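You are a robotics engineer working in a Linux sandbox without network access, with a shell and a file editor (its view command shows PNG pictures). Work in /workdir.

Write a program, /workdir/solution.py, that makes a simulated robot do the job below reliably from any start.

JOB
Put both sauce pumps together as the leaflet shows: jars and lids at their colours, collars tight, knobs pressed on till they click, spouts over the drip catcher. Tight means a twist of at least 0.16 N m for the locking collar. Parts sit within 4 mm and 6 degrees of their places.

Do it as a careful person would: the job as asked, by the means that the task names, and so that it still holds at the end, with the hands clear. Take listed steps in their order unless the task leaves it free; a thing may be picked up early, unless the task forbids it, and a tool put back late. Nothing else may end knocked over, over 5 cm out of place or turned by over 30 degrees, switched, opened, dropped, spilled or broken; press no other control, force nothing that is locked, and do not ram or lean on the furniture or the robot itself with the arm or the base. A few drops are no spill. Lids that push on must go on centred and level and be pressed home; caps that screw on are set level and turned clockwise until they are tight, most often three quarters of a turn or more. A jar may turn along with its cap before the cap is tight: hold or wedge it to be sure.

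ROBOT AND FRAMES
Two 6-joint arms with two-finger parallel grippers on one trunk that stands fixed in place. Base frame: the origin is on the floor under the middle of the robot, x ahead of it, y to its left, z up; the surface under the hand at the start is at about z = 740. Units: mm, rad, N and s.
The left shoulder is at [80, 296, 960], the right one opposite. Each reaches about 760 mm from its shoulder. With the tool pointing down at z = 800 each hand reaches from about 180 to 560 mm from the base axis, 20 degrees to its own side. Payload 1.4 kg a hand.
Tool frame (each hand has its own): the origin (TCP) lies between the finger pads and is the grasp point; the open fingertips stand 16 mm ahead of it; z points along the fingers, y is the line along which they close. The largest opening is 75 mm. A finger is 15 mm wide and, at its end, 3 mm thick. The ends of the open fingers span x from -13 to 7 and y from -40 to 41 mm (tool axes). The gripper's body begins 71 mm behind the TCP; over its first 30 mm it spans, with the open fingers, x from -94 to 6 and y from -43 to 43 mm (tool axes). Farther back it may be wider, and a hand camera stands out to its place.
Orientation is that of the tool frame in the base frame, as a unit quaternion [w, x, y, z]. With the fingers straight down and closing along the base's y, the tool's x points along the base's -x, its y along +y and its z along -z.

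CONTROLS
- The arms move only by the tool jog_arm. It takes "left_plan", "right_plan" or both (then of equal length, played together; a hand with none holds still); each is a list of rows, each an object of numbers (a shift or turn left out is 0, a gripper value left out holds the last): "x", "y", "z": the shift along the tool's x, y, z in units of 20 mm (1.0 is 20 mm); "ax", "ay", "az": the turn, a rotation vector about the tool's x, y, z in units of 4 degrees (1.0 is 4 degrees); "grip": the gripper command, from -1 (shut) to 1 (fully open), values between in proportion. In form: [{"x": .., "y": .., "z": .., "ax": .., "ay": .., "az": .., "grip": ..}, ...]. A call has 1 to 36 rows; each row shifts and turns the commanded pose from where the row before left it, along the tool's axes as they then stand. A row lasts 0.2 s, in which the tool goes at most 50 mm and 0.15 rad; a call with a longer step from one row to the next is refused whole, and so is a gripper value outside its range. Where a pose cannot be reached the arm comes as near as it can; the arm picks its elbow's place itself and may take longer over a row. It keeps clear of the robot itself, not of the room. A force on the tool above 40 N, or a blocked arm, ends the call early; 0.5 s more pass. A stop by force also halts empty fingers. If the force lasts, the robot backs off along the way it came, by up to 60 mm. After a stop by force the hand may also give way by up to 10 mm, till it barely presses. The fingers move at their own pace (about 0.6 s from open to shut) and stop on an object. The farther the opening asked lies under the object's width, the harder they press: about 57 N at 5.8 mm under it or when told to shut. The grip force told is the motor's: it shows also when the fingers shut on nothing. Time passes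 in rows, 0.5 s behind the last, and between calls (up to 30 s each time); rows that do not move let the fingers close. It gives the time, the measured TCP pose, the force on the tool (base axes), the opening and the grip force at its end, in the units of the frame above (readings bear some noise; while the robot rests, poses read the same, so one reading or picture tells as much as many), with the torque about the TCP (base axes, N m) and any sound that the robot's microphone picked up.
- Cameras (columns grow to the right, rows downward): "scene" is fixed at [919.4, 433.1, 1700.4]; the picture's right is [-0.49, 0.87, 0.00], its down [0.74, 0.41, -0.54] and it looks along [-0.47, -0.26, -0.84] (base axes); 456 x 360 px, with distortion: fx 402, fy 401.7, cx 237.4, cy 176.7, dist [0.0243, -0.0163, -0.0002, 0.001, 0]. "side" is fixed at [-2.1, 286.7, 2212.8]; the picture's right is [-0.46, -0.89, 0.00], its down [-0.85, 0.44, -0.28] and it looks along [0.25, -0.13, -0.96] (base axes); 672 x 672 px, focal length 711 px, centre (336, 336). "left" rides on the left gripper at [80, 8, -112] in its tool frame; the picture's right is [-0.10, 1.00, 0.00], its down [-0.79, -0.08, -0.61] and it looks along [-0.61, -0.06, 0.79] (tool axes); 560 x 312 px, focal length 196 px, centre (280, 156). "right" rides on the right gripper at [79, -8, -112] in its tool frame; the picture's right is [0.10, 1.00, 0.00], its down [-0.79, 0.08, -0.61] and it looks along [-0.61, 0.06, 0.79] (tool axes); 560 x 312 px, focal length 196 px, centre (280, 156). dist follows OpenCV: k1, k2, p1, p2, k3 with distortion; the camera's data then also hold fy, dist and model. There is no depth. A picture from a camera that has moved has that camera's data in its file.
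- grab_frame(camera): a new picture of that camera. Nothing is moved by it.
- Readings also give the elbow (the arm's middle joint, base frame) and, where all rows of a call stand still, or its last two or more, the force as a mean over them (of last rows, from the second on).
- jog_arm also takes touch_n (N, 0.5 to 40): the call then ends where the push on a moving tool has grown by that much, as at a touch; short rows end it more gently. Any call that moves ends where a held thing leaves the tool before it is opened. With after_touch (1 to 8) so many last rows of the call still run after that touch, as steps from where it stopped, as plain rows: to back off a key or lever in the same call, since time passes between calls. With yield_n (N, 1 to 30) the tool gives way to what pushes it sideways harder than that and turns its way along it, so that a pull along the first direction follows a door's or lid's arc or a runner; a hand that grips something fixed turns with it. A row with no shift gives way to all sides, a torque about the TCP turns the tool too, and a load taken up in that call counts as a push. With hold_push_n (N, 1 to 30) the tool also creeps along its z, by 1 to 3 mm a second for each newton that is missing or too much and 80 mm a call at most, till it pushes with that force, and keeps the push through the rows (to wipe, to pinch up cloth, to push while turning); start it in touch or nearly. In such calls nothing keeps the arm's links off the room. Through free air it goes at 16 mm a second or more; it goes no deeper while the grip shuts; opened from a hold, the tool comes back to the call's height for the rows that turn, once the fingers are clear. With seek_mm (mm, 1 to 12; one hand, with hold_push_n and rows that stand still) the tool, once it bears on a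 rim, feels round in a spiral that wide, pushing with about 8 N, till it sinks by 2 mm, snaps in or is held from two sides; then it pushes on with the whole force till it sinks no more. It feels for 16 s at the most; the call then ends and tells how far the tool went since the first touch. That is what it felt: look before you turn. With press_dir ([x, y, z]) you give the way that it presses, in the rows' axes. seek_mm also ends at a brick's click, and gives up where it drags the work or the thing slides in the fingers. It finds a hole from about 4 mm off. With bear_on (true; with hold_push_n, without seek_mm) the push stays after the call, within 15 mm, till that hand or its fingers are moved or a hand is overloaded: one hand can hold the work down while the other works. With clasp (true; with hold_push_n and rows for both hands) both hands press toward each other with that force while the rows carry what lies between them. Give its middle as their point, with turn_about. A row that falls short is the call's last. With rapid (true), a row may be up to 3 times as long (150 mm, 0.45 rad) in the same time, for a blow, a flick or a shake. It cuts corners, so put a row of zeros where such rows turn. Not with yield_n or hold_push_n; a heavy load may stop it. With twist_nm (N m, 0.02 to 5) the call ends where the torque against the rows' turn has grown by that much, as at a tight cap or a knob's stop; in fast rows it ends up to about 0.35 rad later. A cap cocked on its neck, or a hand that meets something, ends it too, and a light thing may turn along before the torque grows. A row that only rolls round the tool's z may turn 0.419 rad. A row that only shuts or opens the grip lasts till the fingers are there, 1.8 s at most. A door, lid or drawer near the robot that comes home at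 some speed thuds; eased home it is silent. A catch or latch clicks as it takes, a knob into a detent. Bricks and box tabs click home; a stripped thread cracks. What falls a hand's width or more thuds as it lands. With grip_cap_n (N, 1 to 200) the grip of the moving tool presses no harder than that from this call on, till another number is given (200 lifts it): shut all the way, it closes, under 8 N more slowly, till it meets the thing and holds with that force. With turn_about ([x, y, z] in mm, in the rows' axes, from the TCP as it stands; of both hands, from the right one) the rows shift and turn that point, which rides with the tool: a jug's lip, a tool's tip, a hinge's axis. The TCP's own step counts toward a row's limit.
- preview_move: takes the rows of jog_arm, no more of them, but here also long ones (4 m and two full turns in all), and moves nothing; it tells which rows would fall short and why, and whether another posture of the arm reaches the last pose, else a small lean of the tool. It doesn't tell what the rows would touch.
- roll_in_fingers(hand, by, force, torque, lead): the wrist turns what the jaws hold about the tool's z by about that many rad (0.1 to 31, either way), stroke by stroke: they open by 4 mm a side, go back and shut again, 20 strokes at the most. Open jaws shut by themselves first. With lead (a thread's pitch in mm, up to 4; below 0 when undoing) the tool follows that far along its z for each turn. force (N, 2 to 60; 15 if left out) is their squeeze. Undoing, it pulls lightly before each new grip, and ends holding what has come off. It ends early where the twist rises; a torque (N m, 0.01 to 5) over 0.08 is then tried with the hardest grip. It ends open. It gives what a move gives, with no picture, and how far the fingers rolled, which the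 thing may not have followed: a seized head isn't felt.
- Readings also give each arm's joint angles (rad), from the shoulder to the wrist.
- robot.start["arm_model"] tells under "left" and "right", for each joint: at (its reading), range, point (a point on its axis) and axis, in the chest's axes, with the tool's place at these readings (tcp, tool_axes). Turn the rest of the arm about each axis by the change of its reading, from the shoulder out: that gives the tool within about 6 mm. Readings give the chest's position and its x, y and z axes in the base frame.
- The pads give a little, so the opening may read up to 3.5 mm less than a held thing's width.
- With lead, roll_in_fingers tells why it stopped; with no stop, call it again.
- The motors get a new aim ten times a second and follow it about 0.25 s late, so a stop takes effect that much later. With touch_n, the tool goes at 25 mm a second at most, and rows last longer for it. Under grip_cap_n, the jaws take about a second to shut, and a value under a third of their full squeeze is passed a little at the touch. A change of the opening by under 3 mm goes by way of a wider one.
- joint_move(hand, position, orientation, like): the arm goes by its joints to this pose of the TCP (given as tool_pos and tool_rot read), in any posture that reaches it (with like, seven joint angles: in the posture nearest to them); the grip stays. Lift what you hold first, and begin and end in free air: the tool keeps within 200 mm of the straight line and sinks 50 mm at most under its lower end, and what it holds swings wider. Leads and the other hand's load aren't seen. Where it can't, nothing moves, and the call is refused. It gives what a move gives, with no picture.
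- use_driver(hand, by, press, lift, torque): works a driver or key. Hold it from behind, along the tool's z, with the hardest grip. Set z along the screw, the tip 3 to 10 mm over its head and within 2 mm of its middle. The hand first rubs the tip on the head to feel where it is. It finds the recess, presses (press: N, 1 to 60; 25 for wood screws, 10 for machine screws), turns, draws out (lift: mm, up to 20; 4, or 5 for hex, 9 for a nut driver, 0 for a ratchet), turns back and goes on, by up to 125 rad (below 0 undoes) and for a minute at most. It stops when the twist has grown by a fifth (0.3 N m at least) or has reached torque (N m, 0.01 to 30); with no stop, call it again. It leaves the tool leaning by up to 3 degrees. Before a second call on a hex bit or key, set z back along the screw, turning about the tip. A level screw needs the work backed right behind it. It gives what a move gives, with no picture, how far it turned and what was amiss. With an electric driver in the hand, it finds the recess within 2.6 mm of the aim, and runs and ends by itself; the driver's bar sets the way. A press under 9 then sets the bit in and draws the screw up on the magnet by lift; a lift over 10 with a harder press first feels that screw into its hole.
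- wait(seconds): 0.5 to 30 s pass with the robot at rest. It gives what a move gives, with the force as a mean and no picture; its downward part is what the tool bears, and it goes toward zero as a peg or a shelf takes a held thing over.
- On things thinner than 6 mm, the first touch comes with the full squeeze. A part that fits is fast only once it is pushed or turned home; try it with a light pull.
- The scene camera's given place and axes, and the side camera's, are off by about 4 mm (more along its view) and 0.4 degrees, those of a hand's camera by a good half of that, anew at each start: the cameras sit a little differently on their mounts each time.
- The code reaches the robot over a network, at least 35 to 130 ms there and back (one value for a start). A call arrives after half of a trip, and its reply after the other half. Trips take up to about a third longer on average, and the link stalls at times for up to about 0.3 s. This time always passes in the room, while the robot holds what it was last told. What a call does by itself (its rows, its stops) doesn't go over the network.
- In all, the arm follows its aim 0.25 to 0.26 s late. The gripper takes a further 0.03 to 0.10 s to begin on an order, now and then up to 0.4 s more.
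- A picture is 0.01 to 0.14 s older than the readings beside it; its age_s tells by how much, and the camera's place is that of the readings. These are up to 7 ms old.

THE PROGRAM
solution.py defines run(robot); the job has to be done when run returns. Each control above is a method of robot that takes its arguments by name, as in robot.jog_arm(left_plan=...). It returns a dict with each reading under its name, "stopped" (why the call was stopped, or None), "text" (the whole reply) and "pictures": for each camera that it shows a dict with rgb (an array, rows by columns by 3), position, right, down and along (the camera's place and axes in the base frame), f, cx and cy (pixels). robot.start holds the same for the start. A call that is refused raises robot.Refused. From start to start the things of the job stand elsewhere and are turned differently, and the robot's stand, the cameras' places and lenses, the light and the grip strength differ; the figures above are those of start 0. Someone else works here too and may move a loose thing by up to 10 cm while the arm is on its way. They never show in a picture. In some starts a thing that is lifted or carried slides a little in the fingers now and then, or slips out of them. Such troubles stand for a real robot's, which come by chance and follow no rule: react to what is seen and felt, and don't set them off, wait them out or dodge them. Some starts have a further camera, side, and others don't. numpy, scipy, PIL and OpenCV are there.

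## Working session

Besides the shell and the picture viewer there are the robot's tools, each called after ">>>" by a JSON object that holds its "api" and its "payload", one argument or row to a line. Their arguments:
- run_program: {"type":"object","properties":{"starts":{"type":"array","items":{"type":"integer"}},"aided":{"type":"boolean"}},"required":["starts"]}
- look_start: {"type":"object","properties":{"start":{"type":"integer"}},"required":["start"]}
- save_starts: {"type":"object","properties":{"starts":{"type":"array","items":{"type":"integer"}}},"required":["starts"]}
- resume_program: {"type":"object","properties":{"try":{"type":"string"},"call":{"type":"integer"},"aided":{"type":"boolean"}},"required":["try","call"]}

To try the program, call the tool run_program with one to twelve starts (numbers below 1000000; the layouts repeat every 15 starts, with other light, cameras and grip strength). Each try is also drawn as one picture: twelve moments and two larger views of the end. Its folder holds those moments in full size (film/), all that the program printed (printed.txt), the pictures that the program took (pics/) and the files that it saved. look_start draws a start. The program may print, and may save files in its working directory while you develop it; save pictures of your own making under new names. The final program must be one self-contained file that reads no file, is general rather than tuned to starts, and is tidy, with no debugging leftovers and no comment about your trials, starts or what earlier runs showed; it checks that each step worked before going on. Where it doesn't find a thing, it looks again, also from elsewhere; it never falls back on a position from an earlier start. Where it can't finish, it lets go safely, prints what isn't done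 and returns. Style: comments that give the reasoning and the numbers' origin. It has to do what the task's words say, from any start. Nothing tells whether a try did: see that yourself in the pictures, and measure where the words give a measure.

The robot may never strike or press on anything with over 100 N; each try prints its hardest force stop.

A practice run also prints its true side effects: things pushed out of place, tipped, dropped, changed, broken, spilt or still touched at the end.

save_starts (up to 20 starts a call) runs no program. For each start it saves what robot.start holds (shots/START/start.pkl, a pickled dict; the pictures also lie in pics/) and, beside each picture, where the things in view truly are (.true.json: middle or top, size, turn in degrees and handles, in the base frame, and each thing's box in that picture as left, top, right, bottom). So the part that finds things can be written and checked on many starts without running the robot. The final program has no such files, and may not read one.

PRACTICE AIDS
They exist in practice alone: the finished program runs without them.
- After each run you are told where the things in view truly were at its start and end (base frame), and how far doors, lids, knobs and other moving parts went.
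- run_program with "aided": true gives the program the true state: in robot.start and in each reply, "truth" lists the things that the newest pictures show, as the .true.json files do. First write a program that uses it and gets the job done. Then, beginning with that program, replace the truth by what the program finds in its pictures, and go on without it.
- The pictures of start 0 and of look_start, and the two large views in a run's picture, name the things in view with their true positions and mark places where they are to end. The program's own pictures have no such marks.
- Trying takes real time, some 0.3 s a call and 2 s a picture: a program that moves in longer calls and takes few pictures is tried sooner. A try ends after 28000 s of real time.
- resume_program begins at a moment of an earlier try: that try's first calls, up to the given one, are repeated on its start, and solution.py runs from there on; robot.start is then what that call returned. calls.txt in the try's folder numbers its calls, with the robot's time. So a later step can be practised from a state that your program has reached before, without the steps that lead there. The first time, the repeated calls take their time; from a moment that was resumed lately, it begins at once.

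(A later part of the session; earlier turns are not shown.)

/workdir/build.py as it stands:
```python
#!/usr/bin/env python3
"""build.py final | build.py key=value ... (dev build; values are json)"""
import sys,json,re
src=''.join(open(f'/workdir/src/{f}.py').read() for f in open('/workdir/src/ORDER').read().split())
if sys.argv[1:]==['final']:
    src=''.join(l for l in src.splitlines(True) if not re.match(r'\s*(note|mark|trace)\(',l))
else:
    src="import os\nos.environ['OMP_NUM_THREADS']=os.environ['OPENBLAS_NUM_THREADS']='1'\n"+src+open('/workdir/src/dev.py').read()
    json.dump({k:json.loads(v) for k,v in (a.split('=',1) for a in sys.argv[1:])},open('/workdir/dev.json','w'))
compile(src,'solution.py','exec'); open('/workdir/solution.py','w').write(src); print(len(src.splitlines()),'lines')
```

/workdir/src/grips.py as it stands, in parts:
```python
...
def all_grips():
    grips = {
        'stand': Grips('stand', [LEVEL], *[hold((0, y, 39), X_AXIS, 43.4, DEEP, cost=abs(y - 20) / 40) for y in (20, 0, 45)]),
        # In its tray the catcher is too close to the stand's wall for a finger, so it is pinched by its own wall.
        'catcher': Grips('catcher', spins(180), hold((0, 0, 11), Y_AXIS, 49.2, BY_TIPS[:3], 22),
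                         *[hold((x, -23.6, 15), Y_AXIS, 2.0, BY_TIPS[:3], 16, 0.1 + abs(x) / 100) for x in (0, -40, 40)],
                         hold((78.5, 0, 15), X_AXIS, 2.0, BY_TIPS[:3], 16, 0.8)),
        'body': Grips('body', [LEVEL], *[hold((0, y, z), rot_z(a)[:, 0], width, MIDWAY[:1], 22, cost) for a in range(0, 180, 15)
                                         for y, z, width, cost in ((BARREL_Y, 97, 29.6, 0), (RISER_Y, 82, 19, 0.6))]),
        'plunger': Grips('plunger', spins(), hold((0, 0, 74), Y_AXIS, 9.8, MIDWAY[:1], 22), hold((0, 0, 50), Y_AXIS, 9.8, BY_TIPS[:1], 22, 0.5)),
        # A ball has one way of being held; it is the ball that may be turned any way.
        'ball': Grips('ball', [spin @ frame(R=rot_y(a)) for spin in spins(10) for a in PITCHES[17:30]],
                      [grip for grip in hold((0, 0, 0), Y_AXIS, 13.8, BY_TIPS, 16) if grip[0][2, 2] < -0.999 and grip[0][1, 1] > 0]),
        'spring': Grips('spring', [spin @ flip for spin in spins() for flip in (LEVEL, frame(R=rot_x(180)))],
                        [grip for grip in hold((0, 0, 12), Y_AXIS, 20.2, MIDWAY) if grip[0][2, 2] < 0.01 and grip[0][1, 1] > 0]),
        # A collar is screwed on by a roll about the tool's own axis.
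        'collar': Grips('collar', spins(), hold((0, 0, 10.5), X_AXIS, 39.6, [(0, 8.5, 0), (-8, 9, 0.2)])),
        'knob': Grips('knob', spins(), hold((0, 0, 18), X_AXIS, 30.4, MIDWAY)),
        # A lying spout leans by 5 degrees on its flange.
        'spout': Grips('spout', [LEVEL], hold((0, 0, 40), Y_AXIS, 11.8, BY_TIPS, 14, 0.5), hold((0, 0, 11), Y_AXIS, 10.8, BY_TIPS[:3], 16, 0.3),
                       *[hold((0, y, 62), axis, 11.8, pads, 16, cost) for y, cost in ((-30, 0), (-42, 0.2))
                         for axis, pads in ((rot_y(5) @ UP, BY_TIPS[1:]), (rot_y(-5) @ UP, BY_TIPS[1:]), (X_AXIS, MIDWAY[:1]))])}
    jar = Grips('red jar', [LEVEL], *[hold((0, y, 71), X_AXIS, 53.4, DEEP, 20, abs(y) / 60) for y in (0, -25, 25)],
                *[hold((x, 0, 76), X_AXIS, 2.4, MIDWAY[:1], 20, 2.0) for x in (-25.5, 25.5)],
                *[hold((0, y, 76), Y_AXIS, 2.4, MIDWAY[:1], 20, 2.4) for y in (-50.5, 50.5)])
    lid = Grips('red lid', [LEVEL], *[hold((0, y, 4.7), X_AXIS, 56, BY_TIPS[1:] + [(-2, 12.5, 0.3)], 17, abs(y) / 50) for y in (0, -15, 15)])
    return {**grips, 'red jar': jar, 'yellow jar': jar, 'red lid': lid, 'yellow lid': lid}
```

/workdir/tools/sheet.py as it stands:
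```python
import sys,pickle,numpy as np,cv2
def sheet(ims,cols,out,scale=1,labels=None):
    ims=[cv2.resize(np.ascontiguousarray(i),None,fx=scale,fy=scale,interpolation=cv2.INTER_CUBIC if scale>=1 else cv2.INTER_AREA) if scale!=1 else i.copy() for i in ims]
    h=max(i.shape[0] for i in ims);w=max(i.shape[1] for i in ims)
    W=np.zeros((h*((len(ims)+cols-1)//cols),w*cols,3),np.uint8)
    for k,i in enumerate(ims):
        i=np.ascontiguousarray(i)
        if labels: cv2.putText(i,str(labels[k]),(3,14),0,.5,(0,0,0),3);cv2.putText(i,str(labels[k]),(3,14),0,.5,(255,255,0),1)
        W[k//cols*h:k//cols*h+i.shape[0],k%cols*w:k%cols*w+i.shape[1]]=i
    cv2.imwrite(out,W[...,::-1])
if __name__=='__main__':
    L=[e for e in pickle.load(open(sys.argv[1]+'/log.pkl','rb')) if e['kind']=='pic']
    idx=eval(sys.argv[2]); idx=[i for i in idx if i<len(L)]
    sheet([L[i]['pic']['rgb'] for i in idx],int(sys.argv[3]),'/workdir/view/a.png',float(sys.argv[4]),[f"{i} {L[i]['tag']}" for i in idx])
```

```bash
cd /workdir; cat src/find.py src/plan.py
```

```text
# ---------------------------------------------------------------- finding things

def silhouette(picture, kind, T, grow):
    """The pixels that a part at T (in the picture's frame) covers, and so many mm round them."""
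    mask = np.zeros(picture.covered.shape, np.uint8)
    p = apply(T, kind.cloud)
    p = p[p[:, 2] > 40]
    uv = np.rint(picture.project(p)).astype(int)
    inside = (uv >= 0).all(1) & (uv < [picture.width, picture.height]).all(1)
    size = np.ceil((kind.step / 2 + grow) * picture.f / p[:, 2]).astype(int)
    for n in np.unique(size[inside]):
        dots = np.zeros_like(mask)
        dots[tuple(uv[inside & (size == n)].T[::-1])] = 1
        mask |= cv2.dilate(dots, cv2.getStructuringElement(cv2.MORPH_ELLIPSE, (2 * n + 1, 2 * n + 1)))
    return mask > 0


class Finder:
    """Finds parts in the pictures that the world holds. Tints, summed over all pictures on a map of the table, propose
    places; there the parts' edges are fitted in several pictures at once. What is found is masked out."""

    CELL = 4.0

    def __init__(self, world, low=(120, -620), high=(850, 850)):
        self.world, self.pictures = world, list(world.pictures)
        self.cells = np.stack(np.meshgrid(*[np.arange(a, b, self.CELL) for a, b in zip(low, high)], indexing='ij'), -1)
        self.explained = {picture: picture.covered.copy() for picture in self.pictures}

    def heat(self, tint, height, size):
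        """How much of the tint the pictures show at that height over each cell, on average over size mm."""
        xy = self.cells.reshape(-1, 2)
        points = np.column_stack([xy, self.world.ground(xy) + height])
        total, weight = np.zeros((2, len(xy)))
        for picture in self.pictures:
            p = apply(inv(picture.T), points)
            at = np.flatnonzero(picture.shows(p))
            u, v = np.rint(picture.project(p[at])).astype(int).T
            w = ~self.explained[picture][v, u] * (300 / np.linalg.norm(p[at], axis=1)) ** 3
            total[at] += w * picture.tint(tint)[v, u]
            weight[at] += w
        total, weight = [cv2.GaussianBlur(a.reshape(self.cells.shape[:2]), (0, 0), size / self.CELL) for a in (total, weight)]
        return total / (weight + 0.25)

    def explain(self, thing):
        for picture in self.pictures:
            T = self.world.in_camera(picture, thing)
            if thing.kind.tint == 'green':  # things lie on the mats, so only their edges are accounted for
                lines = np.zeros(picture.covered.shape, np.uint8)
                u, v = np.rint(Edges(picture, thing.shape, T, most=9999).uv).astype(int).T
                lines[v, u] = 1
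                self.explained[picture] |= cv2.dilate(lines, np.ones((7, 7))) > 0
            else:
                self.explained[picture] |= silhouette(picture, thing.kind, T, 2.0)

    def views(self, shape, T, most):
        """The nearest pictures that show a shape at T unhidden, as a fit takes them."""
        probes = apply(T, shape.middle + 0.3 * (shape.high - shape.low) * np.vstack([np.eye(3), -np.eye(3)]))
        ranked = []
        for picture in self.pictures:
            C = inv(picture.T)
            p = apply(C, probes)
            ok = picture.shows(p)
            if ok.sum() >= 3:
                u, v = np.rint(picture.project(p[ok])).astype(int).T
                ranked.append((((~self.explained[picture][v, u]).sum() + 1) / np.linalg.norm(p.mean(0)) ** 2, picture, C))
        ranked.sort(key=lambda r: -r[0])
        return [(picture, C, self.world.in_the_way(picture, shape, C @ T)) for _, picture, C in ranked[:most]]

    def scan(self, kind, spot, reach, keep):
        """The best few resting poses of a kind with its middle near the spot, by a coarse match of edges."""
        shape, found = kind.shape, []
        shifts = np.linspace(-reach, reach, 2 * min(10, math.ceil(reach / 2.5)) + 1)
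        for rest, period in kind.rests:
            rest = shifted(rest, -apply(rest, shape.middle) * [1, 1, 0])
            base = frame((*spot, self.world.ground(spot[None])[0]))
            views = self.views(shape, base @ rest, 3)
            stride = 30 if shape.radius < 100 else 15
            grid = np.stack(np.meshgrid(shifts, shifts, np.radians([-stride / 3, 0, stride / 3] if period else [0])), -1).reshape(-1, 3)
            moves = np.zeros((len(grid), 6))
            moves[:, [0, 1, 5]] = grid
            for yaw in range(0, period or 1, stride):
                U = frame(R=rot_z(yaw)) @ rest
                edges = [e for picture, C, others in views for e in cues(picture, shape, C @ base @ U, others, 70)]
                if edges:
                    worth = agreement(edges, moves @ adjoint(inv(U)).T, 1.4 if shape.radius < 35 else 2.8)
                    found.append((worth.max(), nudge(base, moves[worth.argmax()]) @ U))
        return [T for _, T in sorted(found, key=lambda f: -f[0])[:keep]]

    def settle(self, kind, T):
        """Fits a part from a rough resting pose."""
        T = self.world.grounded(kind, T)
        return Fit(self.views(kind.shape, T, 4), kind.shape, T, self.world.resting(kind, T, 4.0, 7.0), 700)

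    def adopt(self, kind, T):
        """Adds a part to the world, and lets every picture have its say on it."""
        thing = self.world.add(kind, T, self.world.resting(kind, T, 3.0, 3.0))
        for picture in self.pictures:
            self.world.study(picture, [thing])
        self.explain(thing)
        return thing

    def find_mats(self):
        """The two green mats come first: they are large enough to be fitted while the arms' errors are still unknown.
        Each is the square that covers the most green; the one with the small parts' holders is on the right."""
        green, side = np.minimum(self.heat('green', MAT, 4) * 2, 1).astype(np.float32), round(300 / self.CELL)
        found = []
        for _ in range(2):
            best = (0,)
            for yaw in range(-20, 21, 2):
                turn = cv2.getRotationMatrix2D((side * 0.7, side * 0.7), -yaw, 1)
                turn[:, 2] += turn[:, :2] @ [side * 0.2, side * 0.2]
                square = cv2.warpAffine(np.ones((side, side), np.float32), turn, (round(side * 1.4) | 1,) * 2)
                covered = cv2.filter2D(green, -1, square, borderType=cv2.BORDER_CONSTANT)
                at = np.unravel_index(covered.argmax(), covered.shape)
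                best = max(best, (covered[at], *self.cells[at], -yaw))
            if best[0] < 0.2 * side ** 2:
                return
            found.append(frame((*best[1:3], TABLE), rot_z(best[3] - 90)))
            green[np.abs(self.cells - best[1:3]).max(-1) < 190] = 0
        for name, T in zip(('small mat', 'lid mat'), sorted(found, key=lambda T: T[1, 3])):
            self.world.add(KINDS[name], T, variances([15, 15, 0.2], [0.05, 0.05, 4]))
        # The pictures that show most of a mat go first, and narrow down where the others have to search.
        pairs = [(picture, mat) for picture in self.pictures for mat in self.world.mats()]
        for _ in range(2):
            shown = {(p, m): Edges(p, m.shape, self.world.in_camera(p, m), most=9999).weight.sum() for p, m in pairs}
            pairs = [(p, m) for p, m in sorted(pairs, key=shown.get, reverse=True)
                     if shown[p, m] > 80 and not self.world.study(p, [m])[m].good]
        for mat in self.world.mats():
            self.explain(mat)

    def tinted(self, kind, fit):
        """The area (mm²) of the fitted part that has its tint, less the area that has not."""
        areas = []
        for picture, C, _ in fit.views:
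            mask = silhouette(picture, kind, C @ fit.T, -1.0) & ~self.explained[picture]
            areas.append((2 * picture.tint(kind.tint)[mask] - 1).sum() * (apply(C @ fit.T, kind.shape.middle)[2] / picture.f) ** 2)
        return float(np.mean(areas))

    def missing(self, names):
        return [KINDS[n] for n in names if sum(t.name == n for t in self.world.things) < KINDS[n].count]

    def best_at(self, kinds, spot):
        """The kind and fit that account best for what lies at the spot, or None."""
        options = []
        for kind in kinds:
            for T in self.scan(kind, spot, min(0.45 * kind.shape.radius + 4, 60), 1 if kind.round else 3):
                fit = self.settle(kind, T)
                if fit.count:
                    area = self.tinted(kind, fit)
                    trace('   ', kind.name, apply(fit.T, kind.shape.middle).round(), round(fit.score, 2), round(area), round(fit.count))
                    if fit.score > kind.least_score and (area > 0 or kind.tint == 'grey' and kind.shape.radius > 60):
                        options.append(((fit.score - 0.25) * math.sqrt(max(area, 1) if kind.shape.radius < 60 or kind.tint != 'grey' else 1), kind, fit))
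        return max(options, key=lambda o: o[0])[1:] if options else None

    def find(self, names, near, within, misses=4):
        """Looks for the missing parts among kinds of one tint, at the most promising places within reach of near."""
        liking = np.exp(-0.5 * (np.linalg.norm(self.cells - near, axis=-1) / within) ** 4) * self.world.on_table(self.cells)
        while misses and self.missing(names):
            kinds = self.missing(names)
            size = min(kind.shape.radius for kind in kinds) * 0.35
            heat = self.heat(kinds[0].tint, 8, size)
            heat = (heat - 0.7 * cv2.GaussianBlur(heat, (0, 0), (2 * size + 20) / self.CELL)) * liking  # parts stand alone
            if heat.max() < 0.08:
                return
            spot = self.cells[np.unravel_index(heat.argmax(), heat.shape)]
            best = self.best_at(kinds, spot)
            trace(spot, round(heat.max(), 2), best and best[0].name)
            if best:
                self.adopt(best[0], best[1].T)
            else:
                liking = liking * (np.linalg.norm(self.cells - spot, axis=-1) > max(1.5 * size, 25))
                misses -= 1

    def find_all(self):
        small, large = [mat.T for mat in self.world.mats()]
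        middle = (small[:2, 3] + large[:2, 3]) / 2
        for colour in ('red', 'yellow'):
            self.find([colour + ' lid', colour + ' jar'], large[:2, 3], 400)
        for kind in self.missing(['leaflet']):
            best = self.best_at([kind], middle + [240, 0])
            if best:
                self.adopt(kind, best[1].T)
        self.find(['stand'], middle, 180)
        self.find(['catcher'], large[:2, 3], 400)
        self.find(['body'], large[:2, 3], 450)
        for x, y in PLUNGER_HOLDERS:
            fit = self.settle(KINDS['plunger'], small @ frame((x, y, MAT)))
            trace('plunger', fit.score)
            if fit.score > 0.4:
                self.adopt(KINDS['plunger'], fit.T)
        self.find(['collar', 'knob', 'spout', 'spring', 'ball', 'plunger'], small[:2, 3] + [0, 80], 520, 10)


# ---------------------------------------------------------------- planning

BACK = 55.0  # mm by which the hand stands back along its fingers before a grip and after letting go
PLATE = np.array([prism(-140, 0, 300, 900, 0, 845)])  # the robot's own foot plate, with the room that it keeps from it
LOOSE = 8.0  # mm by which the fingers open to let go
RELAY_COST = 1.5  # setting a part down on the way is rated like a tilt of 55 degrees


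def placed(T, points):
    """Points with their room in a fourth column, carried by the pose T."""
    return np.column_stack([apply(T, points[:, :3]), points[:, 3]])


def link_points(hand, T):
    """Points along the forearm and the wrist, with their room."""
    joints = forward(hand, inverse(hand, T))[1]
    p = np.vstack([spread(joints[2], joints[3], 40), spread(joints[3], joints[4], 25)])
    return np.column_stack([p, np.full(len(p), 55.0)])


def awkwardness(hand, tools):
    """A cost that grows as the joints near their stops; endless where the poses are out of reach."""
    room = joint_room(inverse(hand, tools))
    return np.where(room < 0.03, np.inf, 14 * np.maximum(0.3 - room, 0) ** 2)


class Place:
    """Poses in which a part may be taken or left, each with a cost, and how far the part goes straight up from them."""

    def __init__(self, poses, rise, costs=0.0, upright=False, tried=None):
        self.poses, self.rise, self.upright = np.array(poses), rise, upright
        self.costs, self.tried = np.zeros(len(poses)) + costs, tried


class Stances:
    """The cost of every way for one hand to hold a part at a place, by pose, grip and turn of the part. Reach and
    ground are rated for all at once; the room among the things is checked only for those that come into question."""

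    def __init__(self, planner, hand, thing, place, taking, chosen=None):
        self.planner, self.hand, self.thing, self.place, self.taking = planner, hand, thing, place, taking
        grips = self.grips = planner.grips[thing.name]
        self.cost = np.full((len(place.poses), len(grips.tools), len(grips.turns)), np.inf, np.float32)
        chosen = np.arange(len(grips.tools)) if chosen is None else chosen
        relative = grips.turns @ grips.tools[chosen, None]
        for k, pose in enumerate(place.poses):
            tools = pose @ relative
            tilt = np.degrees(np.arccos(np.clip(-tools[..., 2, 2], -1, 1)))
            lowest = (tools[..., 2, :3] @ HAND_CORNERS[:, :3].T - HAND_CORNERS[:, 3]).min(-1) + tools[..., 2, 3]
            ok = (tilt < (4 if place.upright else 100)) & (lowest > planner.world.ground(pose[None, :2, 3])[0] - 2)
            if ok.any():
                ends = np.array([tools[ok]] * 3)
                ends[1, :, 2, 3] += place.rise
                ends[2, :, :3, 3] -= BACK * ends[2, :, :3, 2]
                cost = np.full(ok.shape, np.inf)
                cost[ok] = awkwardness(hand, ends).max(0) + (tilt[ok] / 45) ** 2 + place.costs[k]
                self.cost[k, chosen] = cost
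        self.best = self.cost.min(2)
        self.checked = {}  # with the opening that has room

    def tool(self, k, grip):
        return self.place.poses[k] @ self.turn(k, grip) @ self.grips.tools[grip]

    def turn(self, k, grip):
        return self.grips.turns[self.cost[k, grip].argmin()]

    def opening(self, k, grip):
        return self.checked[k, grip, self.cost[k, grip].argmin()]

    def crowding(self, clouds):
        """A cost for too little room. The fingertips may just touch the ground."""
        free, ground = self.planner.room(np.vstack(clouds), [self.thing])
        return np.inf if min(free, ground + 1.5) < 0 else (max(8 - free, 0) / 8) ** 2 + 0.2 * max(-ground, 0)

    def confirm(self, k, grip):
        """Whether the best turn for this pose and grip has been checked already; if not, that is done now."""
        index = k, grip, self.cost[k, grip].argmin()
        if index in self.checked:
            return True
        self.checked[index] = None
        T, width = self.tool(k, grip), self.grips.widths[grip]
        shut = hand_points(max(width - 2, 0))
        carrying = [placed(shifted(T, UP * up), shut) for up in np.linspace(0, self.place.rise, 2 + int(self.place.rise / 30))]
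        cost = self.crowding(carrying + [link_points(self.hand, T)])
        if np.isfinite(cost):
            # A part is taken with the fingers well open, or else as narrow as they are for letting go.
            choices = [(self.grips.openings[grip], 0.0), (width + LOOSE + 1, 0.7)] if self.taking else [(width + LOOSE, 0.0)]
            options = [(max(cost, self.crowding([placed(T @ frame((0, 0, -back)), hand_points(opening)) for back in (0, 20, BACK)])) + extra,
                        opening) for opening, extra in choices]
            cost, self.checked[index] = min(options)
        self.cost[index] += cost
        self.best[k, grip] = self.cost[k, grip].min()
        return False


class Leg:
    """One pick and place by one hand."""

    def __init__(self, start, end, k, grip, cost, final):
        self.hand, self.thing, self.cost, self.final = start.hand, start.thing, cost, final
        self.grip, self.width, self.opening = start.grips.tools[grip], start.grips.widths[grip], start.opening(0, grip)
        self.first_turn, self.last_turn = start.turn(0, grip), end.turn(k, grip)
        self.rise, self.choice, self.goal = start.place.rise, k, end.place.poses[k]


class Planner:
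    """Chooses hands, grips and ways."""

    def __init__(self, world):
        self.world, self.grips = world, all_grips()
        self.kept_free = []  # poses of the stand on its way, where nothing may be set down

    def room(self, points, but=()):
        """The least room that the points have, beyond their own, from the things and from the ground."""
        p, own = points[:, :3], points[:, 3]
        low, high = (p - own[:, None]).min(0), (p + own[:, None]).max(0)
        free = min(30.0, (prism_distance(PLATE, p) - own).min() + 4) if low[0] < 200 else 30.0
        for thing in self.world.things:
            shape, middle = thing.shape, apply(thing.T, thing.shape.middle)
            if thing in but or thing.holder or np.maximum(low - middle, middle - high).max() > shape.radius + free:
                continue
            q = apply(inv(thing.T), p)
            near = np.maximum(shape.low - q, q - shape.high).max(1) - own < free
            if near.any():
                distance = prism_distance(shape.solid[1:], q[near]) if thing.kind.tint == 'green' else shape.distance(q[near])
                free = min(free, (distance - own[near]).min())
        return free, (p[:, 2] - own - self.world.ground(p[:, :2])).min()

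    def raised(self, hand, T, height):
        """The tool pose taken up to that height, and drawn in as far as the arm then needs; None if that is no help."""
        T = shifted(T, UP * max(height - T[2, 3], 0))
        inward = unit((arm_base(hand) - T[:3, 3]) * [1, 1, 0])
        for back in range(0, 300, 10):
            if joint_room(inverse(hand, shifted(T, inward * back))) > 0.025:
                return shifted(T, inward * back)
        return None

    def route(self, arm, goal, opening):
        """True tool poses, one to a row, along the lowest way to the goal that keeps 20 mm of room. Close to its
        ends it need have no more room than they have."""
        points = hand_points(max(opening, arm.width))[::2]
        if arm.held:
            cloud = arm.held.kind.cloud[::3]
            points = np.vstack([points, placed(arm.held.T, np.column_stack([cloud, np.ones(len(cloud))]))])

        def room(T):
            return min(self.room(np.vstack([placed(T, points), link_points(arm.hand, T)])))

        start, options = arm.pose(), []
        ends = [(T, room(T)) for T in (start, goal)]
        heights = [0] + list(min(start[2, 3], goal[2, 3]) + np.arange(25, 330, 30))
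        for height in heights:
            stops = [start] + [self.raised(arm.hand, T, height) for T in (start, goal)] + [goal]
            if any(T is None for T in stops):
                continue
            path = [T for A, B in zip(stops, stops[1:]) for T in swing(arm.hand, A, B)]
            worst = 0.0
            for T in (between(A, B, part) for A, B in zip([start] + path, path) for part in (0.5, 1)):
                needed = min([20] + [there - 2 + 0.15 * length(gap(end, T)) for end, there in ends])
                worst = min(worst, room(T) - needed)
                if worst < -20:
                    break
            if worst == 0:
                return path
            options.append((worst, len(options), path))
        if not options or max(options)[0] < -12:
            raise Trouble(f'the {arm.hand} arm finds no way')
        return max(options)[2]

    def spots(self, thing):
        """Free level places between and on the mats, where the part can be set down."""
        world, kind = self.world, thing.kind
        small, large = [mat.T for mat in world.mats()]
        cells = np.mgrid[180:620:30.0, small[1, 3] - 120:large[1, 3] + 121:30.0].reshape(2, -1).T
        cells = cells[np.abs(cells[:, 0] - (small[0, 3] + large[0, 3]) / 2) < 150]
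        cells = np.vstack([cells, apply(thing.T, thing.shape.middle)[:2]])
        poses, costs = [], []
        for rest, period in kind.rests[:kind.usable_rests]:
            rest = shifted(rest, -apply(rest, thing.shape.middle) * [1, 1, 0])
            # Its footprint, as a few points that have room enough to cover it.
            foot = apply(rest, kind.cloud)
            half = np.abs(foot[:, :2]).max(0)
            along = np.eye(3)[half.argmax()] * (half.max() - 0.7 * half.min())
            for xy in cells:
                z = world.ground(xy[None])[0]
                for yaw in range(0, 360 if period else 1, 30):
                    middles = [(*xy, z + 12)] + np.linspace(-1, 1, 3)[:, None] * (rot_z(yaw) @ along)
                    rim = (middles[:, None, :2] + (half.min() + 8) * np.array([(1, 1), (1, -1), (-1, 1), (-1, -1)])).reshape(-1, 2)
                    if np.ptp(world.ground(rim)) or not world.on_table(rim - [25, 0]).all() or any(
                            STAND.distance(apply(inv(T), middles * [1, 1, 0] + [0, 0, TABLE + 3])).min() < half.min() + 45 for T in self.kept_free):
                        continue
                    free = self.room(np.column_stack([middles, np.full(3, half.min() + 6)]), [thing])[0]
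                    if free > 8:
                        poses.append(frame((*xy, z), rot_z(yaw)) @ rest)
                        costs.append((30 - free) / 50)
                    elif free < -half.max():
                        break
        return Place(poses, 20.0, costs)

    def leg(self, thing, goal, start=None):
        """The first leg of the cheapest way to bring the part to the goal, at once or by way of a free spot. With no
        goal, it is brought to any free spot."""
        start = start or Place([thing.T], 20.0)
        final = goal is not None
        goal = goal or self.spots(thing)
        first, last = [[Stances(self, hand, thing, place, place is start) for hand in SIDE] for place in (start, goal)]
        costs = self.grips[thing.name].costs
        direct = self.cheapest(first, last, costs, final)
        if not final or direct and direct.cost < RELAY_COST + 0.5:
            return direct
        spots = self.spots(thing)
        middle = [Stances(self, a.hand, thing, spots, True, np.union1d(self.best_grips(a), self.best_grips(b))) for a, b in zip(first, last)]
        for _ in range(1500):
            if not len(spots.poses):
                break
            # By hand, spot and grip: getting there, and getting on from there.
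            there, on = [np.array([m.best + (end.best.min(0) + costs) for m, end in zip(middle, ends)]) for ends in (first, last)]
            total = there.min((0, 2)) + on.min((0, 2)) + RELAY_COST
            k = total.argmin()
            if total[k] >= (direct.cost if direct else np.inf):
                break
            (a, grip), (b, next_grip) = [np.unravel_index(c[:, k].argmin(), c[:, k].shape) for c in (there, on)]
            if all([first[a].confirm(0, grip), middle[a].confirm(k, grip), middle[b].confirm(k, next_grip),
                    last[b].confirm(last[b].best[:, next_grip].argmin(), next_grip)]):
                return Leg(first[a], middle[a], k, grip, total[k], False)
        return direct

    @staticmethod
    def best_grips(stances, most=40):
        """The cheapest grips that have room."""
        found = []
        for _ in range(12 * most):
            cost = stances.best + stances.grips.costs
            cost[:, found] = np.inf
            k, grip = np.unravel_index(cost.argmin(), cost.shape)
            if len(found) == most or np.isinf(cost[k, grip]):
                break
            if stances.confirm(k, grip):
                found.append(grip)
        stances.cost[:, np.setdiff1d(np.arange(len(stances.grips.costs)), found)] = np.inf
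        stances.best = stances.cost.min(2)
        return np.array(found, int)

    @staticmethod
    def cheapest(first, last, costs, final):
        for _ in range(800):
            total = np.array([a.best + b.best + costs for a, b in zip(first, last)])
            if not np.isfinite(total).any():
                break
            h, k, grip = np.unravel_index(total.argmin(), total.shape)
            if first[h].confirm(0, grip) & last[h].confirm(k, grip):
                return Leg(first[h], last[h], k, grip, total[h, k, grip], final)
        return None
```

```bash
cd /workdir; cat src/skills.py src/job.py src/dev.py; cat tools/looks.py
```

```text
# ---------------------------------------------------------------- what a hand does

def tool_at(hand, bearing, radius, height, tilt, roll=0):
    """A tool pose by its bearing (outward) and distance from the arm's axis, its tilt away from it, and its roll."""
    R = rot_z(bearing * SIDE[hand])
    return frame(arm_base(hand) * [1, 1, 0] + R @ [radius, 0, height], R @ rot_y(-tilt) @ rot_z(roll * SIDE[hand]) @ DOWN)


PARKED = (20, 270, 980, 0)
# Views that between them show all of the table that the arms reach, from above anything that stands on it.
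SURVEY = {'left': [(-30, 300, 960, -10, 0), (-25, 400, 960, 10, 10), (10, 430, 960, 15, -10), (35, 420, 960, 10, 10),
                   (45, 300, 960, -12, -15), (5, 290, 960, -12, 0), (-45, 380, 950, 0, -50), PARKED],
          'right': [(-35, 300, 950, -12, 0), (-45, 400, 950, 0, 20), (-25, 420, 950, 10, 0), (0, 420, 950, 10, -10),
                    (10, 290, 950, -12, 0), (-10, 360, 930, 0, 60), (-55, 400, 950, 8, -30), PARKED]}


class Worker:
    """Picks parts up, carries them and puts them in place, looking before each step and checking after it."""

    def __init__(self, robot):
        self.world = World(robot)
        self.planner = Planner(self.world)
        self.out = None  # the arm that is not parked

    def travel(self, arm, T, opening=None):
        if self.out not in (None, arm):
            self.park()
        self.out = arm
        if not arm.sure:
            arm.resync()
        path = self.planner.route(arm, T, opening or 0)
        if path:
            arm.follow(path, opening, still=1)

    def park(self):
        if self.out:
            self.travel(self.out, tool_at(self.out.hand, *PARKED))
            self.out = None

    def survey(self):
        world = self.world
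        world.forget_pictures()
        for arm in world.arms.values():
            arm.resync()
            arm.follow(swing(arm.hand, arm.pose(), tool_at(arm.hand, *PARKED)))
        for hand, arm in world.arms.items():
            for view in SURVEY[hand]:
                arm.follow(swing(hand, arm.pose(), tool_at(hand, *view)), opening=0)
                world.look(arm)
        finder = Finder(world)
        finder.find_mats()
        finder.find_all()
        world.forget_pictures()

    def see(self, arm, *things):
        """Takes a picture and fits the things in it, along with the nearest mat, which tells how the hand leans."""
        world = self.world
        picture = world.look(arm)
        mat = min(world.mats(), key=lambda m: np.linalg.norm(m.T[:3, 3] - arm.pose()[:3, 3]))
        fits = world.study(picture, [mat, *things])
        world.forget_pictures()
        return fits

    def locate(self, arm, thing):
        """Makes sure that a loose thing still lies where it is thought to."""
        if not self.see(arm, thing)[thing].good:
            raise Lost(thing)

    def reach_for(self, leg):
        """Brings the open fingers round the part."""
        world, thing = self.world, leg.thing
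        arm, planned, hold_ = world.arms[leg.hand], thing.T, leg.first_turn @ leg.grip
        self.travel(arm, thing.T @ hold_ @ lifted(-BACK), leg.opening)
        world.loosen(thing, world.resting(thing.kind, thing.T, 2.5, 2.5))
        self.locate(arm, thing)
        change = gap(planned @ hold_, thing.T @ hold_)
        if np.linalg.norm(change[:3]) > 7 or np.linalg.norm(change[3:]) > 0.12:
            raise Trouble(f'the {thing.name} lies otherwise than planned for')
        arm.go(thing.T @ hold_ @ lifted(-35), thing.T @ hold_, pace=12)
        note('at', arm.miss(thing.T @ hold_))
        self.see(arm, thing)
        note('seen', arm.miss(thing.T @ hold_))
        arm.settle(thing.T @ hold_, np.array([1.5, 1.5, 1.2]))
        note('settled', arm.miss(thing.T @ hold_))
        return arm

    def pick(self, leg):
        world, thing = self.world, leg.thing
        arm = self.reach_for(leg)
        arm.set_grip(0)
        note('width', arm.width, leg.width)
        if not leg.width - 5 < arm.width < leg.width + 3:
            arm.set_grip(leg.opening)
            arm.go(arm.pose() @ lifted(-BACK))
            raise Trouble(f'the fingers missed the {thing.name}')
        # The pads have drawn the part to their middle.
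        held = inv(arm.pose()) @ thing.T @ leg.first_turn
        held = shifted(held, -Y_AXIS * (held @ leg.grip)[1, 3])
        world.put(thing, held, variances(0, 0), arm)
        self.allow_slide(thing, 1.2, 2.0)
        arm.go(shifted(arm.pose(), UP * leg.rise), pace=10)
        self.check_held(arm)
        note('in hand', gap(leg.grip, inv(thing.T)))
        return arm

    def allow_slide(self, thing, mm, deg):
        """A held part may have slid along the pads and turned between them."""
        A = adjoint(inv(thing.T))
        self.world.loosen(thing, A @ variances([mm, 0.3 * mm, mm], [0.5 * deg, deg, 0.5 * deg]) @ A.T)

    def check_held(self, arm, *things):
        thing = arm.held
        fits = self.see(arm, thing, *things)
        if not fits[thing].good:
            self.allow_slide(thing, 5, 12)
            fits = self.see(arm, thing, *things)
            if not fits[thing].good:
                raise Lost(thing)
        return fits

    def let_go(self, arm):
        arm.set_grip(min(arm.width + 3 + LOOSE, 75))
        arm.go(arm.pose() @ lifted(-BACK), pace=14)

    def set_down(self, arm, leg):
        world, thing, goal = self.world, leg.thing, leg.goal @ leg.last_turn
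        self.travel(arm, shifted(goal, UP * 20) @ inv(thing.T))
        self.allow_slide(thing, 0.5, 1.0)
        self.check_held(arm)
        tool = goal @ inv(thing.T)
        arm.go(shifted(tool, UP * 6), pace=8)
        arm.go(shifted(tool, -UP * 1.5), pace=3, still=2)
        note('down', arm.miss(tool))
        rest = shifted(leg.goal, (arm.pose() @ thing.T - goal)[:3, 3] * [1, 1, 0])
        world.put(thing, rest, world.resting(thing.kind, rest, 2, 2))
        self.let_go(arm)
        self.locate(arm, thing)

    def insert(self, arm, leg, seat):
        world, thing = self.world, leg.thing
        local = seat.locals[leg.choice]
        around = [t for t in (seat.parent, seat.parent.parent, seat.parent.parent and seat.parent.parent.parent) if t]
        foot = np.array([0, 0, thing.shape.low[2]])

        def tool(height):
            return shifted(seat.parent.T @ local @ leg.last_turn, UP * height) @ inv(thing.T)

        self.travel(arm, tool(seat.entry + 15))
        self.allow_slide(thing, 0.5, 1.0)
        world.loosen(world.named('stand')[0], variances([1, 1, 0.05], [0.02, 0.02, 0.4]))
        self.check_held(arm, *around)
        point = apply(thing.T @ inv(leg.last_turn), foot)
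        arm.go(tool(seat.entry + 4), pace=6)
        note('over', arm.miss(tool(seat.entry + 4), point))
        self.check_held(arm, *around)
        note('seen', arm.miss(tool(seat.entry + 4), point))
        arm.settle(tool(seat.entry + 3), np.array([0.6, 0.6, 3]) * max(1, seat.play / 1.2), point)
        note('settled', arm.miss(tool(seat.entry + 3), point))
        first = max(seat.entry - 10, -3)
        arm.go(tool(first), pace=3)
        note('entered', arm.miss(tool(first), point), arm.force)
        if arm.miss(tool(first), point)[2] > 6:
            self.seek(arm)
            note('sought', arm.miss(tool(first), point), arm.force)
        arm.go(tool(-3), pace=8, still=2)
        note('down', arm.miss(tool(0), point), arm.force)
        self.allow_slide(thing, 1.0, 1.0)
        self.check_held(arm, *around)
        note('seen', arm.miss(tool(0), point))
        world.tie(thing, seat.parent, lifted(-seat.drop) @ local, variances([seat.play, seat.play, 2.0], 1.5))
        self.let_go(arm)
        fit = self.see(arm, thing, *around)[thing]
        note('sits', fit.score, gap(seat.parent.T @ local, thing.T))

    def seek(self, arm, force=8, wide=4):
        down = -arm.read[2, :3]
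        arm.jog([{'x': 0.0}] * 3, hold_push_n=force, seek_mm=wide, press_dir=[float(v) for v in down])
        note(arm.reply['text'][:300])
        arm.lose_aim()

    def bring(self, thing, seat):
        """Puts the part in its seat, or with no seat out of the stand's way."""
        for _ in range(8):
            leg = self.planner.leg(thing, seat and seat.place())
            if leg is None:
                raise Trouble(f'no way was found to move the {thing.name}')
            note('LEG', thing.name, leg.hand, leg.final, round(leg.cost, 1), leg.width)
            try:
                arm = self.pick(leg)
                if leg.final:
                    return self.insert(arm, leg, seat)
                self.set_down(arm, leg)
                if not seat:
                    return
            except Lost:
                raise
            except Trouble as trouble:
                note(trouble)

    def draw_stand(self, goal):
        world, stand = self.world, self.world.named('stand')[0]
        for _ in range(4):
            leg = self.planner.leg(stand, Place([goal], 0.0), Place([stand.T], 0.0))
            try:
                arm = self.reach_for(leg)
            except Trouble as trouble:
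                note(trouble)
                continue
            arm.set_grip(0)
            held, way = inv(arm.pose()) @ stand.T, goal[:3, 3] - stand.T[:3, 3]
            tool = shifted(arm.pose(), way)
            arm.go(shifted(arm.pose(), UP * 8), shifted(tool, UP * 8 + 8 * unit(way)), pace=10)
            note('drawn', arm.miss(tool), arm.force)
            arm.go(shifted(arm.pose(), -UP * 1))
            T = arm.pose() @ held
            T = frame((*T[:2, 3], TABLE), rot_z(math.degrees(math.atan2(T[1, 0], T[0, 0]))))
            world.put(stand, T, world.resting(stand.kind, T, 3, 2))
            self.let_go(arm)
            self.locate(arm, stand)
            note('stand', gap(goal, stand.T))
            return


# ---------------------------------------------------------------- the job

class Job(Worker):
    def __init__(self, robot):
        super().__init__(robot)
        self.surveyed = self.sited = False

    def loose(self, name):
        return min((t for t in self.world.named(name) if not t.parent), key=lambda t: t.T[0, 3])

    def site_stand(self):
        stand = self.world.named('stand')[0]
        goal, in_way = stand_site(self.world)
        self.planner.kept_free = [between(stand.T, goal, k / 3) for k in range(4)]
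        for thing in in_way:
            self.bring(thing, None)
            mark(self)
        self.planner.kept_free = []
        if (goal != stand.T).any():
            self.draw_stand(goal)

    def steps(self):
        stand = self.world.named('stand')[0]

        def on(parent, name):
            return next((t for t in self.world.things if t.parent is parent and t.name == name), None)

        pumps = [('red', -POCKET_X), ('yellow', POCKET_X)]
        yield 'catcher', stand, 0
        for colour, x in pumps:
            yield colour + ' jar', stand, x
        for colour, _ in pumps:
            yield 'body', on(stand, colour + ' jar'), 0
        bodies = [on(on(stand, colour + ' jar'), 'body') for colour, _ in pumps]
        for (colour, _), body in zip(pumps, bodies):
            yield colour + ' lid', body, 0
        for name in ('ball', 'spring', 'plunger', 'collar', 'knob', 'spout'):
            for body in bodies:
                yield name, on(body, 'plunger') if name == 'knob' else body, 0

    def do(self):
        if not self.surveyed:
            self.survey()
            self.surveyed = True
            mark(self)
        if not self.sited:
            self.site_stand()
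            self.sited = True
            mark(self)
        for name, parent, x in self.steps():
            if not any(t.parent is parent for t in self.world.named(name)):
                self.bring(self.loose(name), seat_for(name, parent, x))
                mark(self)


def run(robot):
    Job(robot).do()


# ---------------------------------------------------------------- development only
import os, sys, pickle, time, glob, json, traceback, io
np.set_printoptions(precision=1, suppress=True, linewidth=200)
cv2.setNumThreads(1)
CONF = json.load(open('/workdir/dev.json'))
LOG = open('log.txt', 'w', buffering=1)
START = int(os.getcwd().split('start')[-1].split('_')[0]) if 'start' in os.getcwd() else -1
class Proxy:
    def __init__(s, robot, n=0): s.r, s.n, s.start, s.Refused, s.t, s.truth = robot, n, robot.start, robot.Refused, robot.start.get('time_s', 0), None
    def __getattr__(s, name):
        f = getattr(s.r, name)
        def call(**k):
            r = f(**k); s.n += 1; s.t = r.get('time_s', s.t)
            if r.get('truth'): s.truth = r['truth']
            extra = {a: b for a, b in r.items() if not a.startswith(('left_', 'right_', 'chest')) and a not in ('text', 'pictures', 'truth', 'time_s') and b and name != 'grab_frame' and not ('allow a turn' in a and b[0] - b[1] > 3.9)}
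            if extra: note('   <<', name, extra)
            return r
        return call
def fmt(v):
    if isinstance(v, np.ndarray) and v.shape == (6,): return f'{v[:3]}{np.degrees(v[3:])}'
    return f'{v:.2f}' if isinstance(v, float) else str(v)
def note(*a): print(f'{PX.n:4d} {PX.t:4.0f}', *map(fmt, a), file=LOG)
def trace(*a): pass
class Save(pickle.Pickler):
    def persistent_id(s, o):
        if isinstance(o, type) and globals().get(o.__name__) is o: return ('class', o.__name__)
        if isinstance(o, Kind): return ('kind', o.name)
        if isinstance(o, Shape): return ('shape', next(k.name for k in KINDS.values() if k.shape is o))
        if isinstance(o, Proxy): return ('robot', 0)
        if isinstance(o, dict) and 'red jar' in o and isinstance(o['red jar'], Grips): return ('grips', 0)
        if isinstance(o, dict) and 'text' in o: return ('reply', 0)
class Load(pickle.Unpickler):
    def persistent_load(s, p):
        k, n = p
        return globals()[n] if k == 'class' else KINDS[n] if k == 'kind' else KINDS[n].shape if k == 'shape' else PX if k == 'robot' else all_grips() if k == 'grips' else {}
class Stop(Exception): pass
def mark(job):
    Save(open(f'state_{PX.n}.pkl', 'wb')).dump(job)
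    placed_ = [t.name for t in job.world.things if t.parent]
    note('MARK', len(placed_), 'cpu', round(time.process_time()))
    if job.sited and len(placed_) >= CONF.get('stop', 99): raise Stop
SHOTS = []
_study = World.study
def study(self, picture, things=None):
    fits = _study(self, picture, things)
    if len(self.pictures) == 1:
        note('   fit', ' '.join(f"{t.name}:{f.score:.2f}/{f.count:.0f}" + (f"/s{f.surprise:.1f}" if f.count else '') + ('' if f.good else '!') for t, f in fits.items()))
        os.makedirs('looks', exist_ok=True)
        uv = [(np.vstack([e.uv for e, _ in f.seen]).astype(np.float16), f.found.astype(np.float16)) for f in fits.values() if f.count]
        pickle.dump(dict(rgb=picture.rgb, uv=uv, T=picture.T, hand=picture.arm.hand, width=picture.arm.width, mount=picture.arm.mount.T, truth=PX.truth,
                         things=[(t.name, self.in_camera(picture, t), bool(t.holder), t in fits) for t in self.things]), open(f'looks/{PX.n}.pkl', 'wb'))
    return fits
World.study = study
def run(robot):
    global PX
    resume = CONF.get('resume') if robot.start.get('time_s', 0) > 0 else None
    PX = Proxy(robot, resume[1] if resume else 0)
    try:
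        if resume:
            job = Load(open(f'/workdir/runs/{resume[0]}/state_{resume[1]}.pkl', 'rb')).load()
        else: job = Job(PX)
        if CONF.get('script'): exec(open(CONF['script']).read(), globals(), dict(job=job))
        else: job.do()
    except Stop: pass
    except Exception as e:
        note(traceback.format_exc()[-1500:]); print(repr(e))
    import resource
    note('END cpu', round(time.process_time()), 'MB', resource.getrusage(resource.RUSAGE_SELF).ru_maxrss // 1024)
"""looks.py run "[calls]" cols scale [x0,y0,x1,y1] [raw]"""
import sys,glob,pickle,cv2,numpy as np
sys.path.insert(0,'/workdir/tools')
from sheet import sheet
run=glob.glob(f'/workdir/runs/{sys.argv[1]}*')[0]; s=float(sys.argv[4]); box=eval(sys.argv[5]) if len(sys.argv)>5 else (0,0,560,312); ims=[]; lab=[]
for n in eval(sys.argv[2]):
    try: D=pickle.load(open(f'{run}/looks/{n}.pkl','rb'))
    except FileNotFoundError: continue
    if 'rgb' not in D:
        G=[int(l.split()[0]) for l in open(f'{run}/calls.txt') if 'grab' in l]; D['rgb']=cv2.imread(sorted(glob.glob(f'{run}/pics/*.png'))[4+G.index(n)])[...,::-1]
    im=D['rgb'][box[1]:box[3],box[0]:box[2]]; im=(255*(im/255.)**.75).astype(np.uint8)
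    im=cv2.resize(np.ascontiguousarray(im),None,fx=s,fy=s,interpolation=cv2.INTER_CUBIC)
    try:
        if len(sys.argv)<7:
          for uv,fo in pickle.load(open(f'{run}/looks/{n}.pkl','rb'))['uv']:
            for (u,v),w in zip(uv.astype(float),fo): cv2.circle(im,(int((u-box[0]+.5)*s*4-2),int((v-box[1]+.5)*s*4-2)),2 if s<3 else 3,(0,0,255) if w>.3 else (255,0,255),-1,cv2.LINE_AA,2)
    except FileNotFoundError: pass
    ims.append(im); lab.append(n)
sheet(ims,int(sys.argv[3]),'/workdir/view/a.png',1,lab)
```

View /workdir/start0/pics/000_side.png

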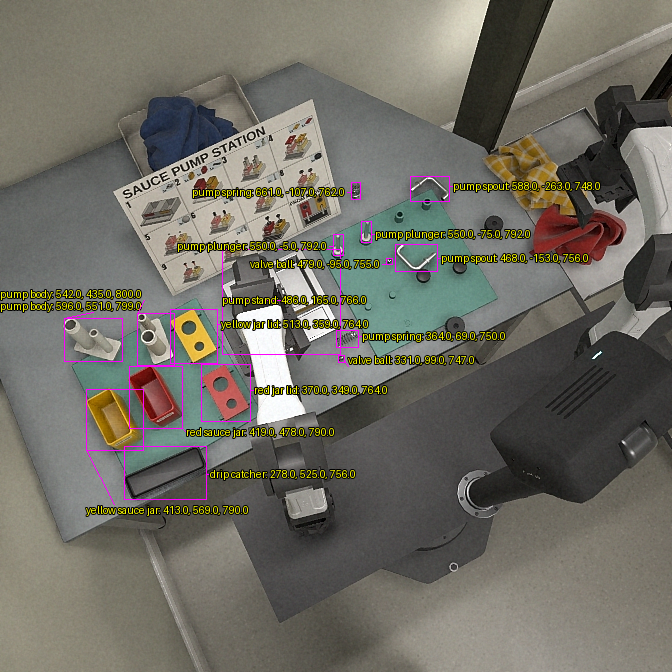

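```bash
cd /workdir; sed -i "s/jar = Grips('red jar', \[LEVEL\]/jar = Grips('red jar', spins(180)/" src/grips.py; ./build.py stop=13 resume='["008_start6",225]'; grep -A18 "start 6" view/truth.txt | head -40
```

```text
2145 lines
== start 6
   drip catcher [261, 534, 757]  -95 0 [748, 766] 
   pump body [486, 604, 800]  -23 0 [748, 852] 
   pump body [497, 485, 800]  167 0 [748, 852] 
   pump plunger [500, -75, 792]  -90 0 [748, 837] 
   pump plunger [500, -5, 792]  -90 0 [748, 837] 
   pump spout [406, -314, 748]  -55 95 [736, 761] 
   pump spout [561, -181, 752]  -167 84 [731, 772] 
   pump spring [212, -165, 762]  -80 0 [740, 785] 
   pump spring [451, -105, 770]  59 0 [748, 793] 
   pump stand [402, 169, 766]  -90 0 [740, 792] 
   red jar lid [291, 371, 764]  -95 0 [760, 769] 
   red sauce jar [358, 491, 790]  -95 0 [748, 833] 
   valve ball [426, -11, 755]  -84 0 [748, 762] 
   valve ball [491, -247, 755]  -66 0 [748, 762] 
   yellow jar lid [434, 360, 764]  -95 0 [760, 769] 
   yellow sauce jar [365, 583, 790]  -95 0 [748, 833] 
== start 7
   drip catcher [256, 412, 757]  -103 0 [748, 766] 
```

>>> {"api": "resume_program", "payload": {
  "try": "008_start6",
  "call": 225,
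  "aided": true
}}

```text
start 6: the program ran to its end; ended at 351 s after 10 calls; force stops 0; side effects: pu ball1 is still touched; picture: runs/010_start6/film.png
truly, at the start (base frame, mm): pump stand middle [402.0, 169.0, 766.0], turned -90.0 degrees; drip catcher middle [261.0, 534.0, 757.0], turned -95.0 degrees; red sauce jar middle [358.0, 491.0, 790.0], turned -95.0 degrees; pump body middle [486.0, 604.0, 800.0], turned -23.0 degrees; red jar lid middle [291.0, 371.0, 764.0], turned -95.0 degrees; valve ball middle [491.0, -247.0, 755.0], turned -66.0 degrees; pump spring middle [451.0, -105.0, 770.0], turned 59.0 degrees; pump plunger middle [500.0, -5.0, 792.0], turned -90.0 degrees; pump spout middle [561.0, -181.0, 752.0], turned -167.0 degrees; yellow sauce jar middle [365.0, 583.0, 790.0], turned -95.0 degrees; pump body middle [497.0, 485.0, 800.0], turned 167.0 degrees; yellow jar lid middle [434.0, 360.0, 764.0], turned -95.0 degrees; valve ball middle [426.0, -11.0, 755.0], turned -84.0 degrees; pump spring middle [212.0, -165.0, 762.0], turned -80.0 degrees; pump plunger middle [500.0, -75.0, 792.0], turned -90.0 degrees; pump spout middle [406.0, -314.0, 748.0], turned -55.0 degrees
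truly, at the end (base frame, mm): pump stand middle [327.0, 135.0, 766.0], turned -89.0 degrees; drip catcher middle [267.0, 133.0, 756.0], turned -89.0 degrees; red sauce jar middle [357.0, 186.0, 790.0], turned 91.0 degrees; pump body middle [358.0, 185.0, 804.0], turned -89.0 degrees; red jar lid middle [358.0, 184.0, 837.0], turned -89.0 degrees; valve ball middle [491.0, -247.0, 755.0], turned -66.0 degrees; pump spring middle [451.0, -105.0, 770.0], turned 59.0 degrees; pump plunger middle [500.0, -5.0, 792.0], turned -90.0 degrees; pump spout middle [561.0, -181.0, 752.0], turned -167.0 degrees; yellow sauce jar middle [359.0, 87.0, 790.0], turned 91.0 degrees; pump body middle [359.0, 87.0, 804.0], turned -89.0 degrees; yellow jar lid middle [359.0, 88.0, 837.0], turned -89.0 degrees; valve ball middle [428.0, -12.0, 771.0], turned -84.0 degrees; pump spring middle [212.0, -165.0, 762.0], turned -80.0 degrees; pump plunger middle [500.0, -75.0, 792.0], turned -90.0 degrees; pump spout middle [406.0, -314.0, 748.0], turned -55.0 degrees
Lost('the ball was lost from sight')
```

```bash
cd /workdir; cat runs/010_start6/log.txt | grep -v "^  \|Trace"; ls runs/010_start6/looks; python3 tools/looks.py 010 "range(225,240)" 2 1.5
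```

```text
 225  333 LEG ball left True 0.40 13.80
 228  345    fit small mat:0.58/386/s1.7 ball:0.52/32/s0.3
 229  347 at [-0.9 -2.2 -0.2]
 230  347    fit small mat:0.55/257/s1.5 ball:0.40/32/s0.3
 230  347 seen [ 1.2 -3.4 -1.1]
 231  348 settled [ 0.5 -0.9 -0.5]
 232  349 width 12.20 13.80
 234  350    fit small mat:0.56/316/s2.0 ball:0.43/14/s0.3!
 235  350    fit small mat:0.58/318/s1.1 ball:0.37/18/s1.4!
<run_path>.Lost: the ball was lost from sight

 235  350 END cpu 7 MB 90
228.pkl
230.pkl
234.pkl
235.pkl
```

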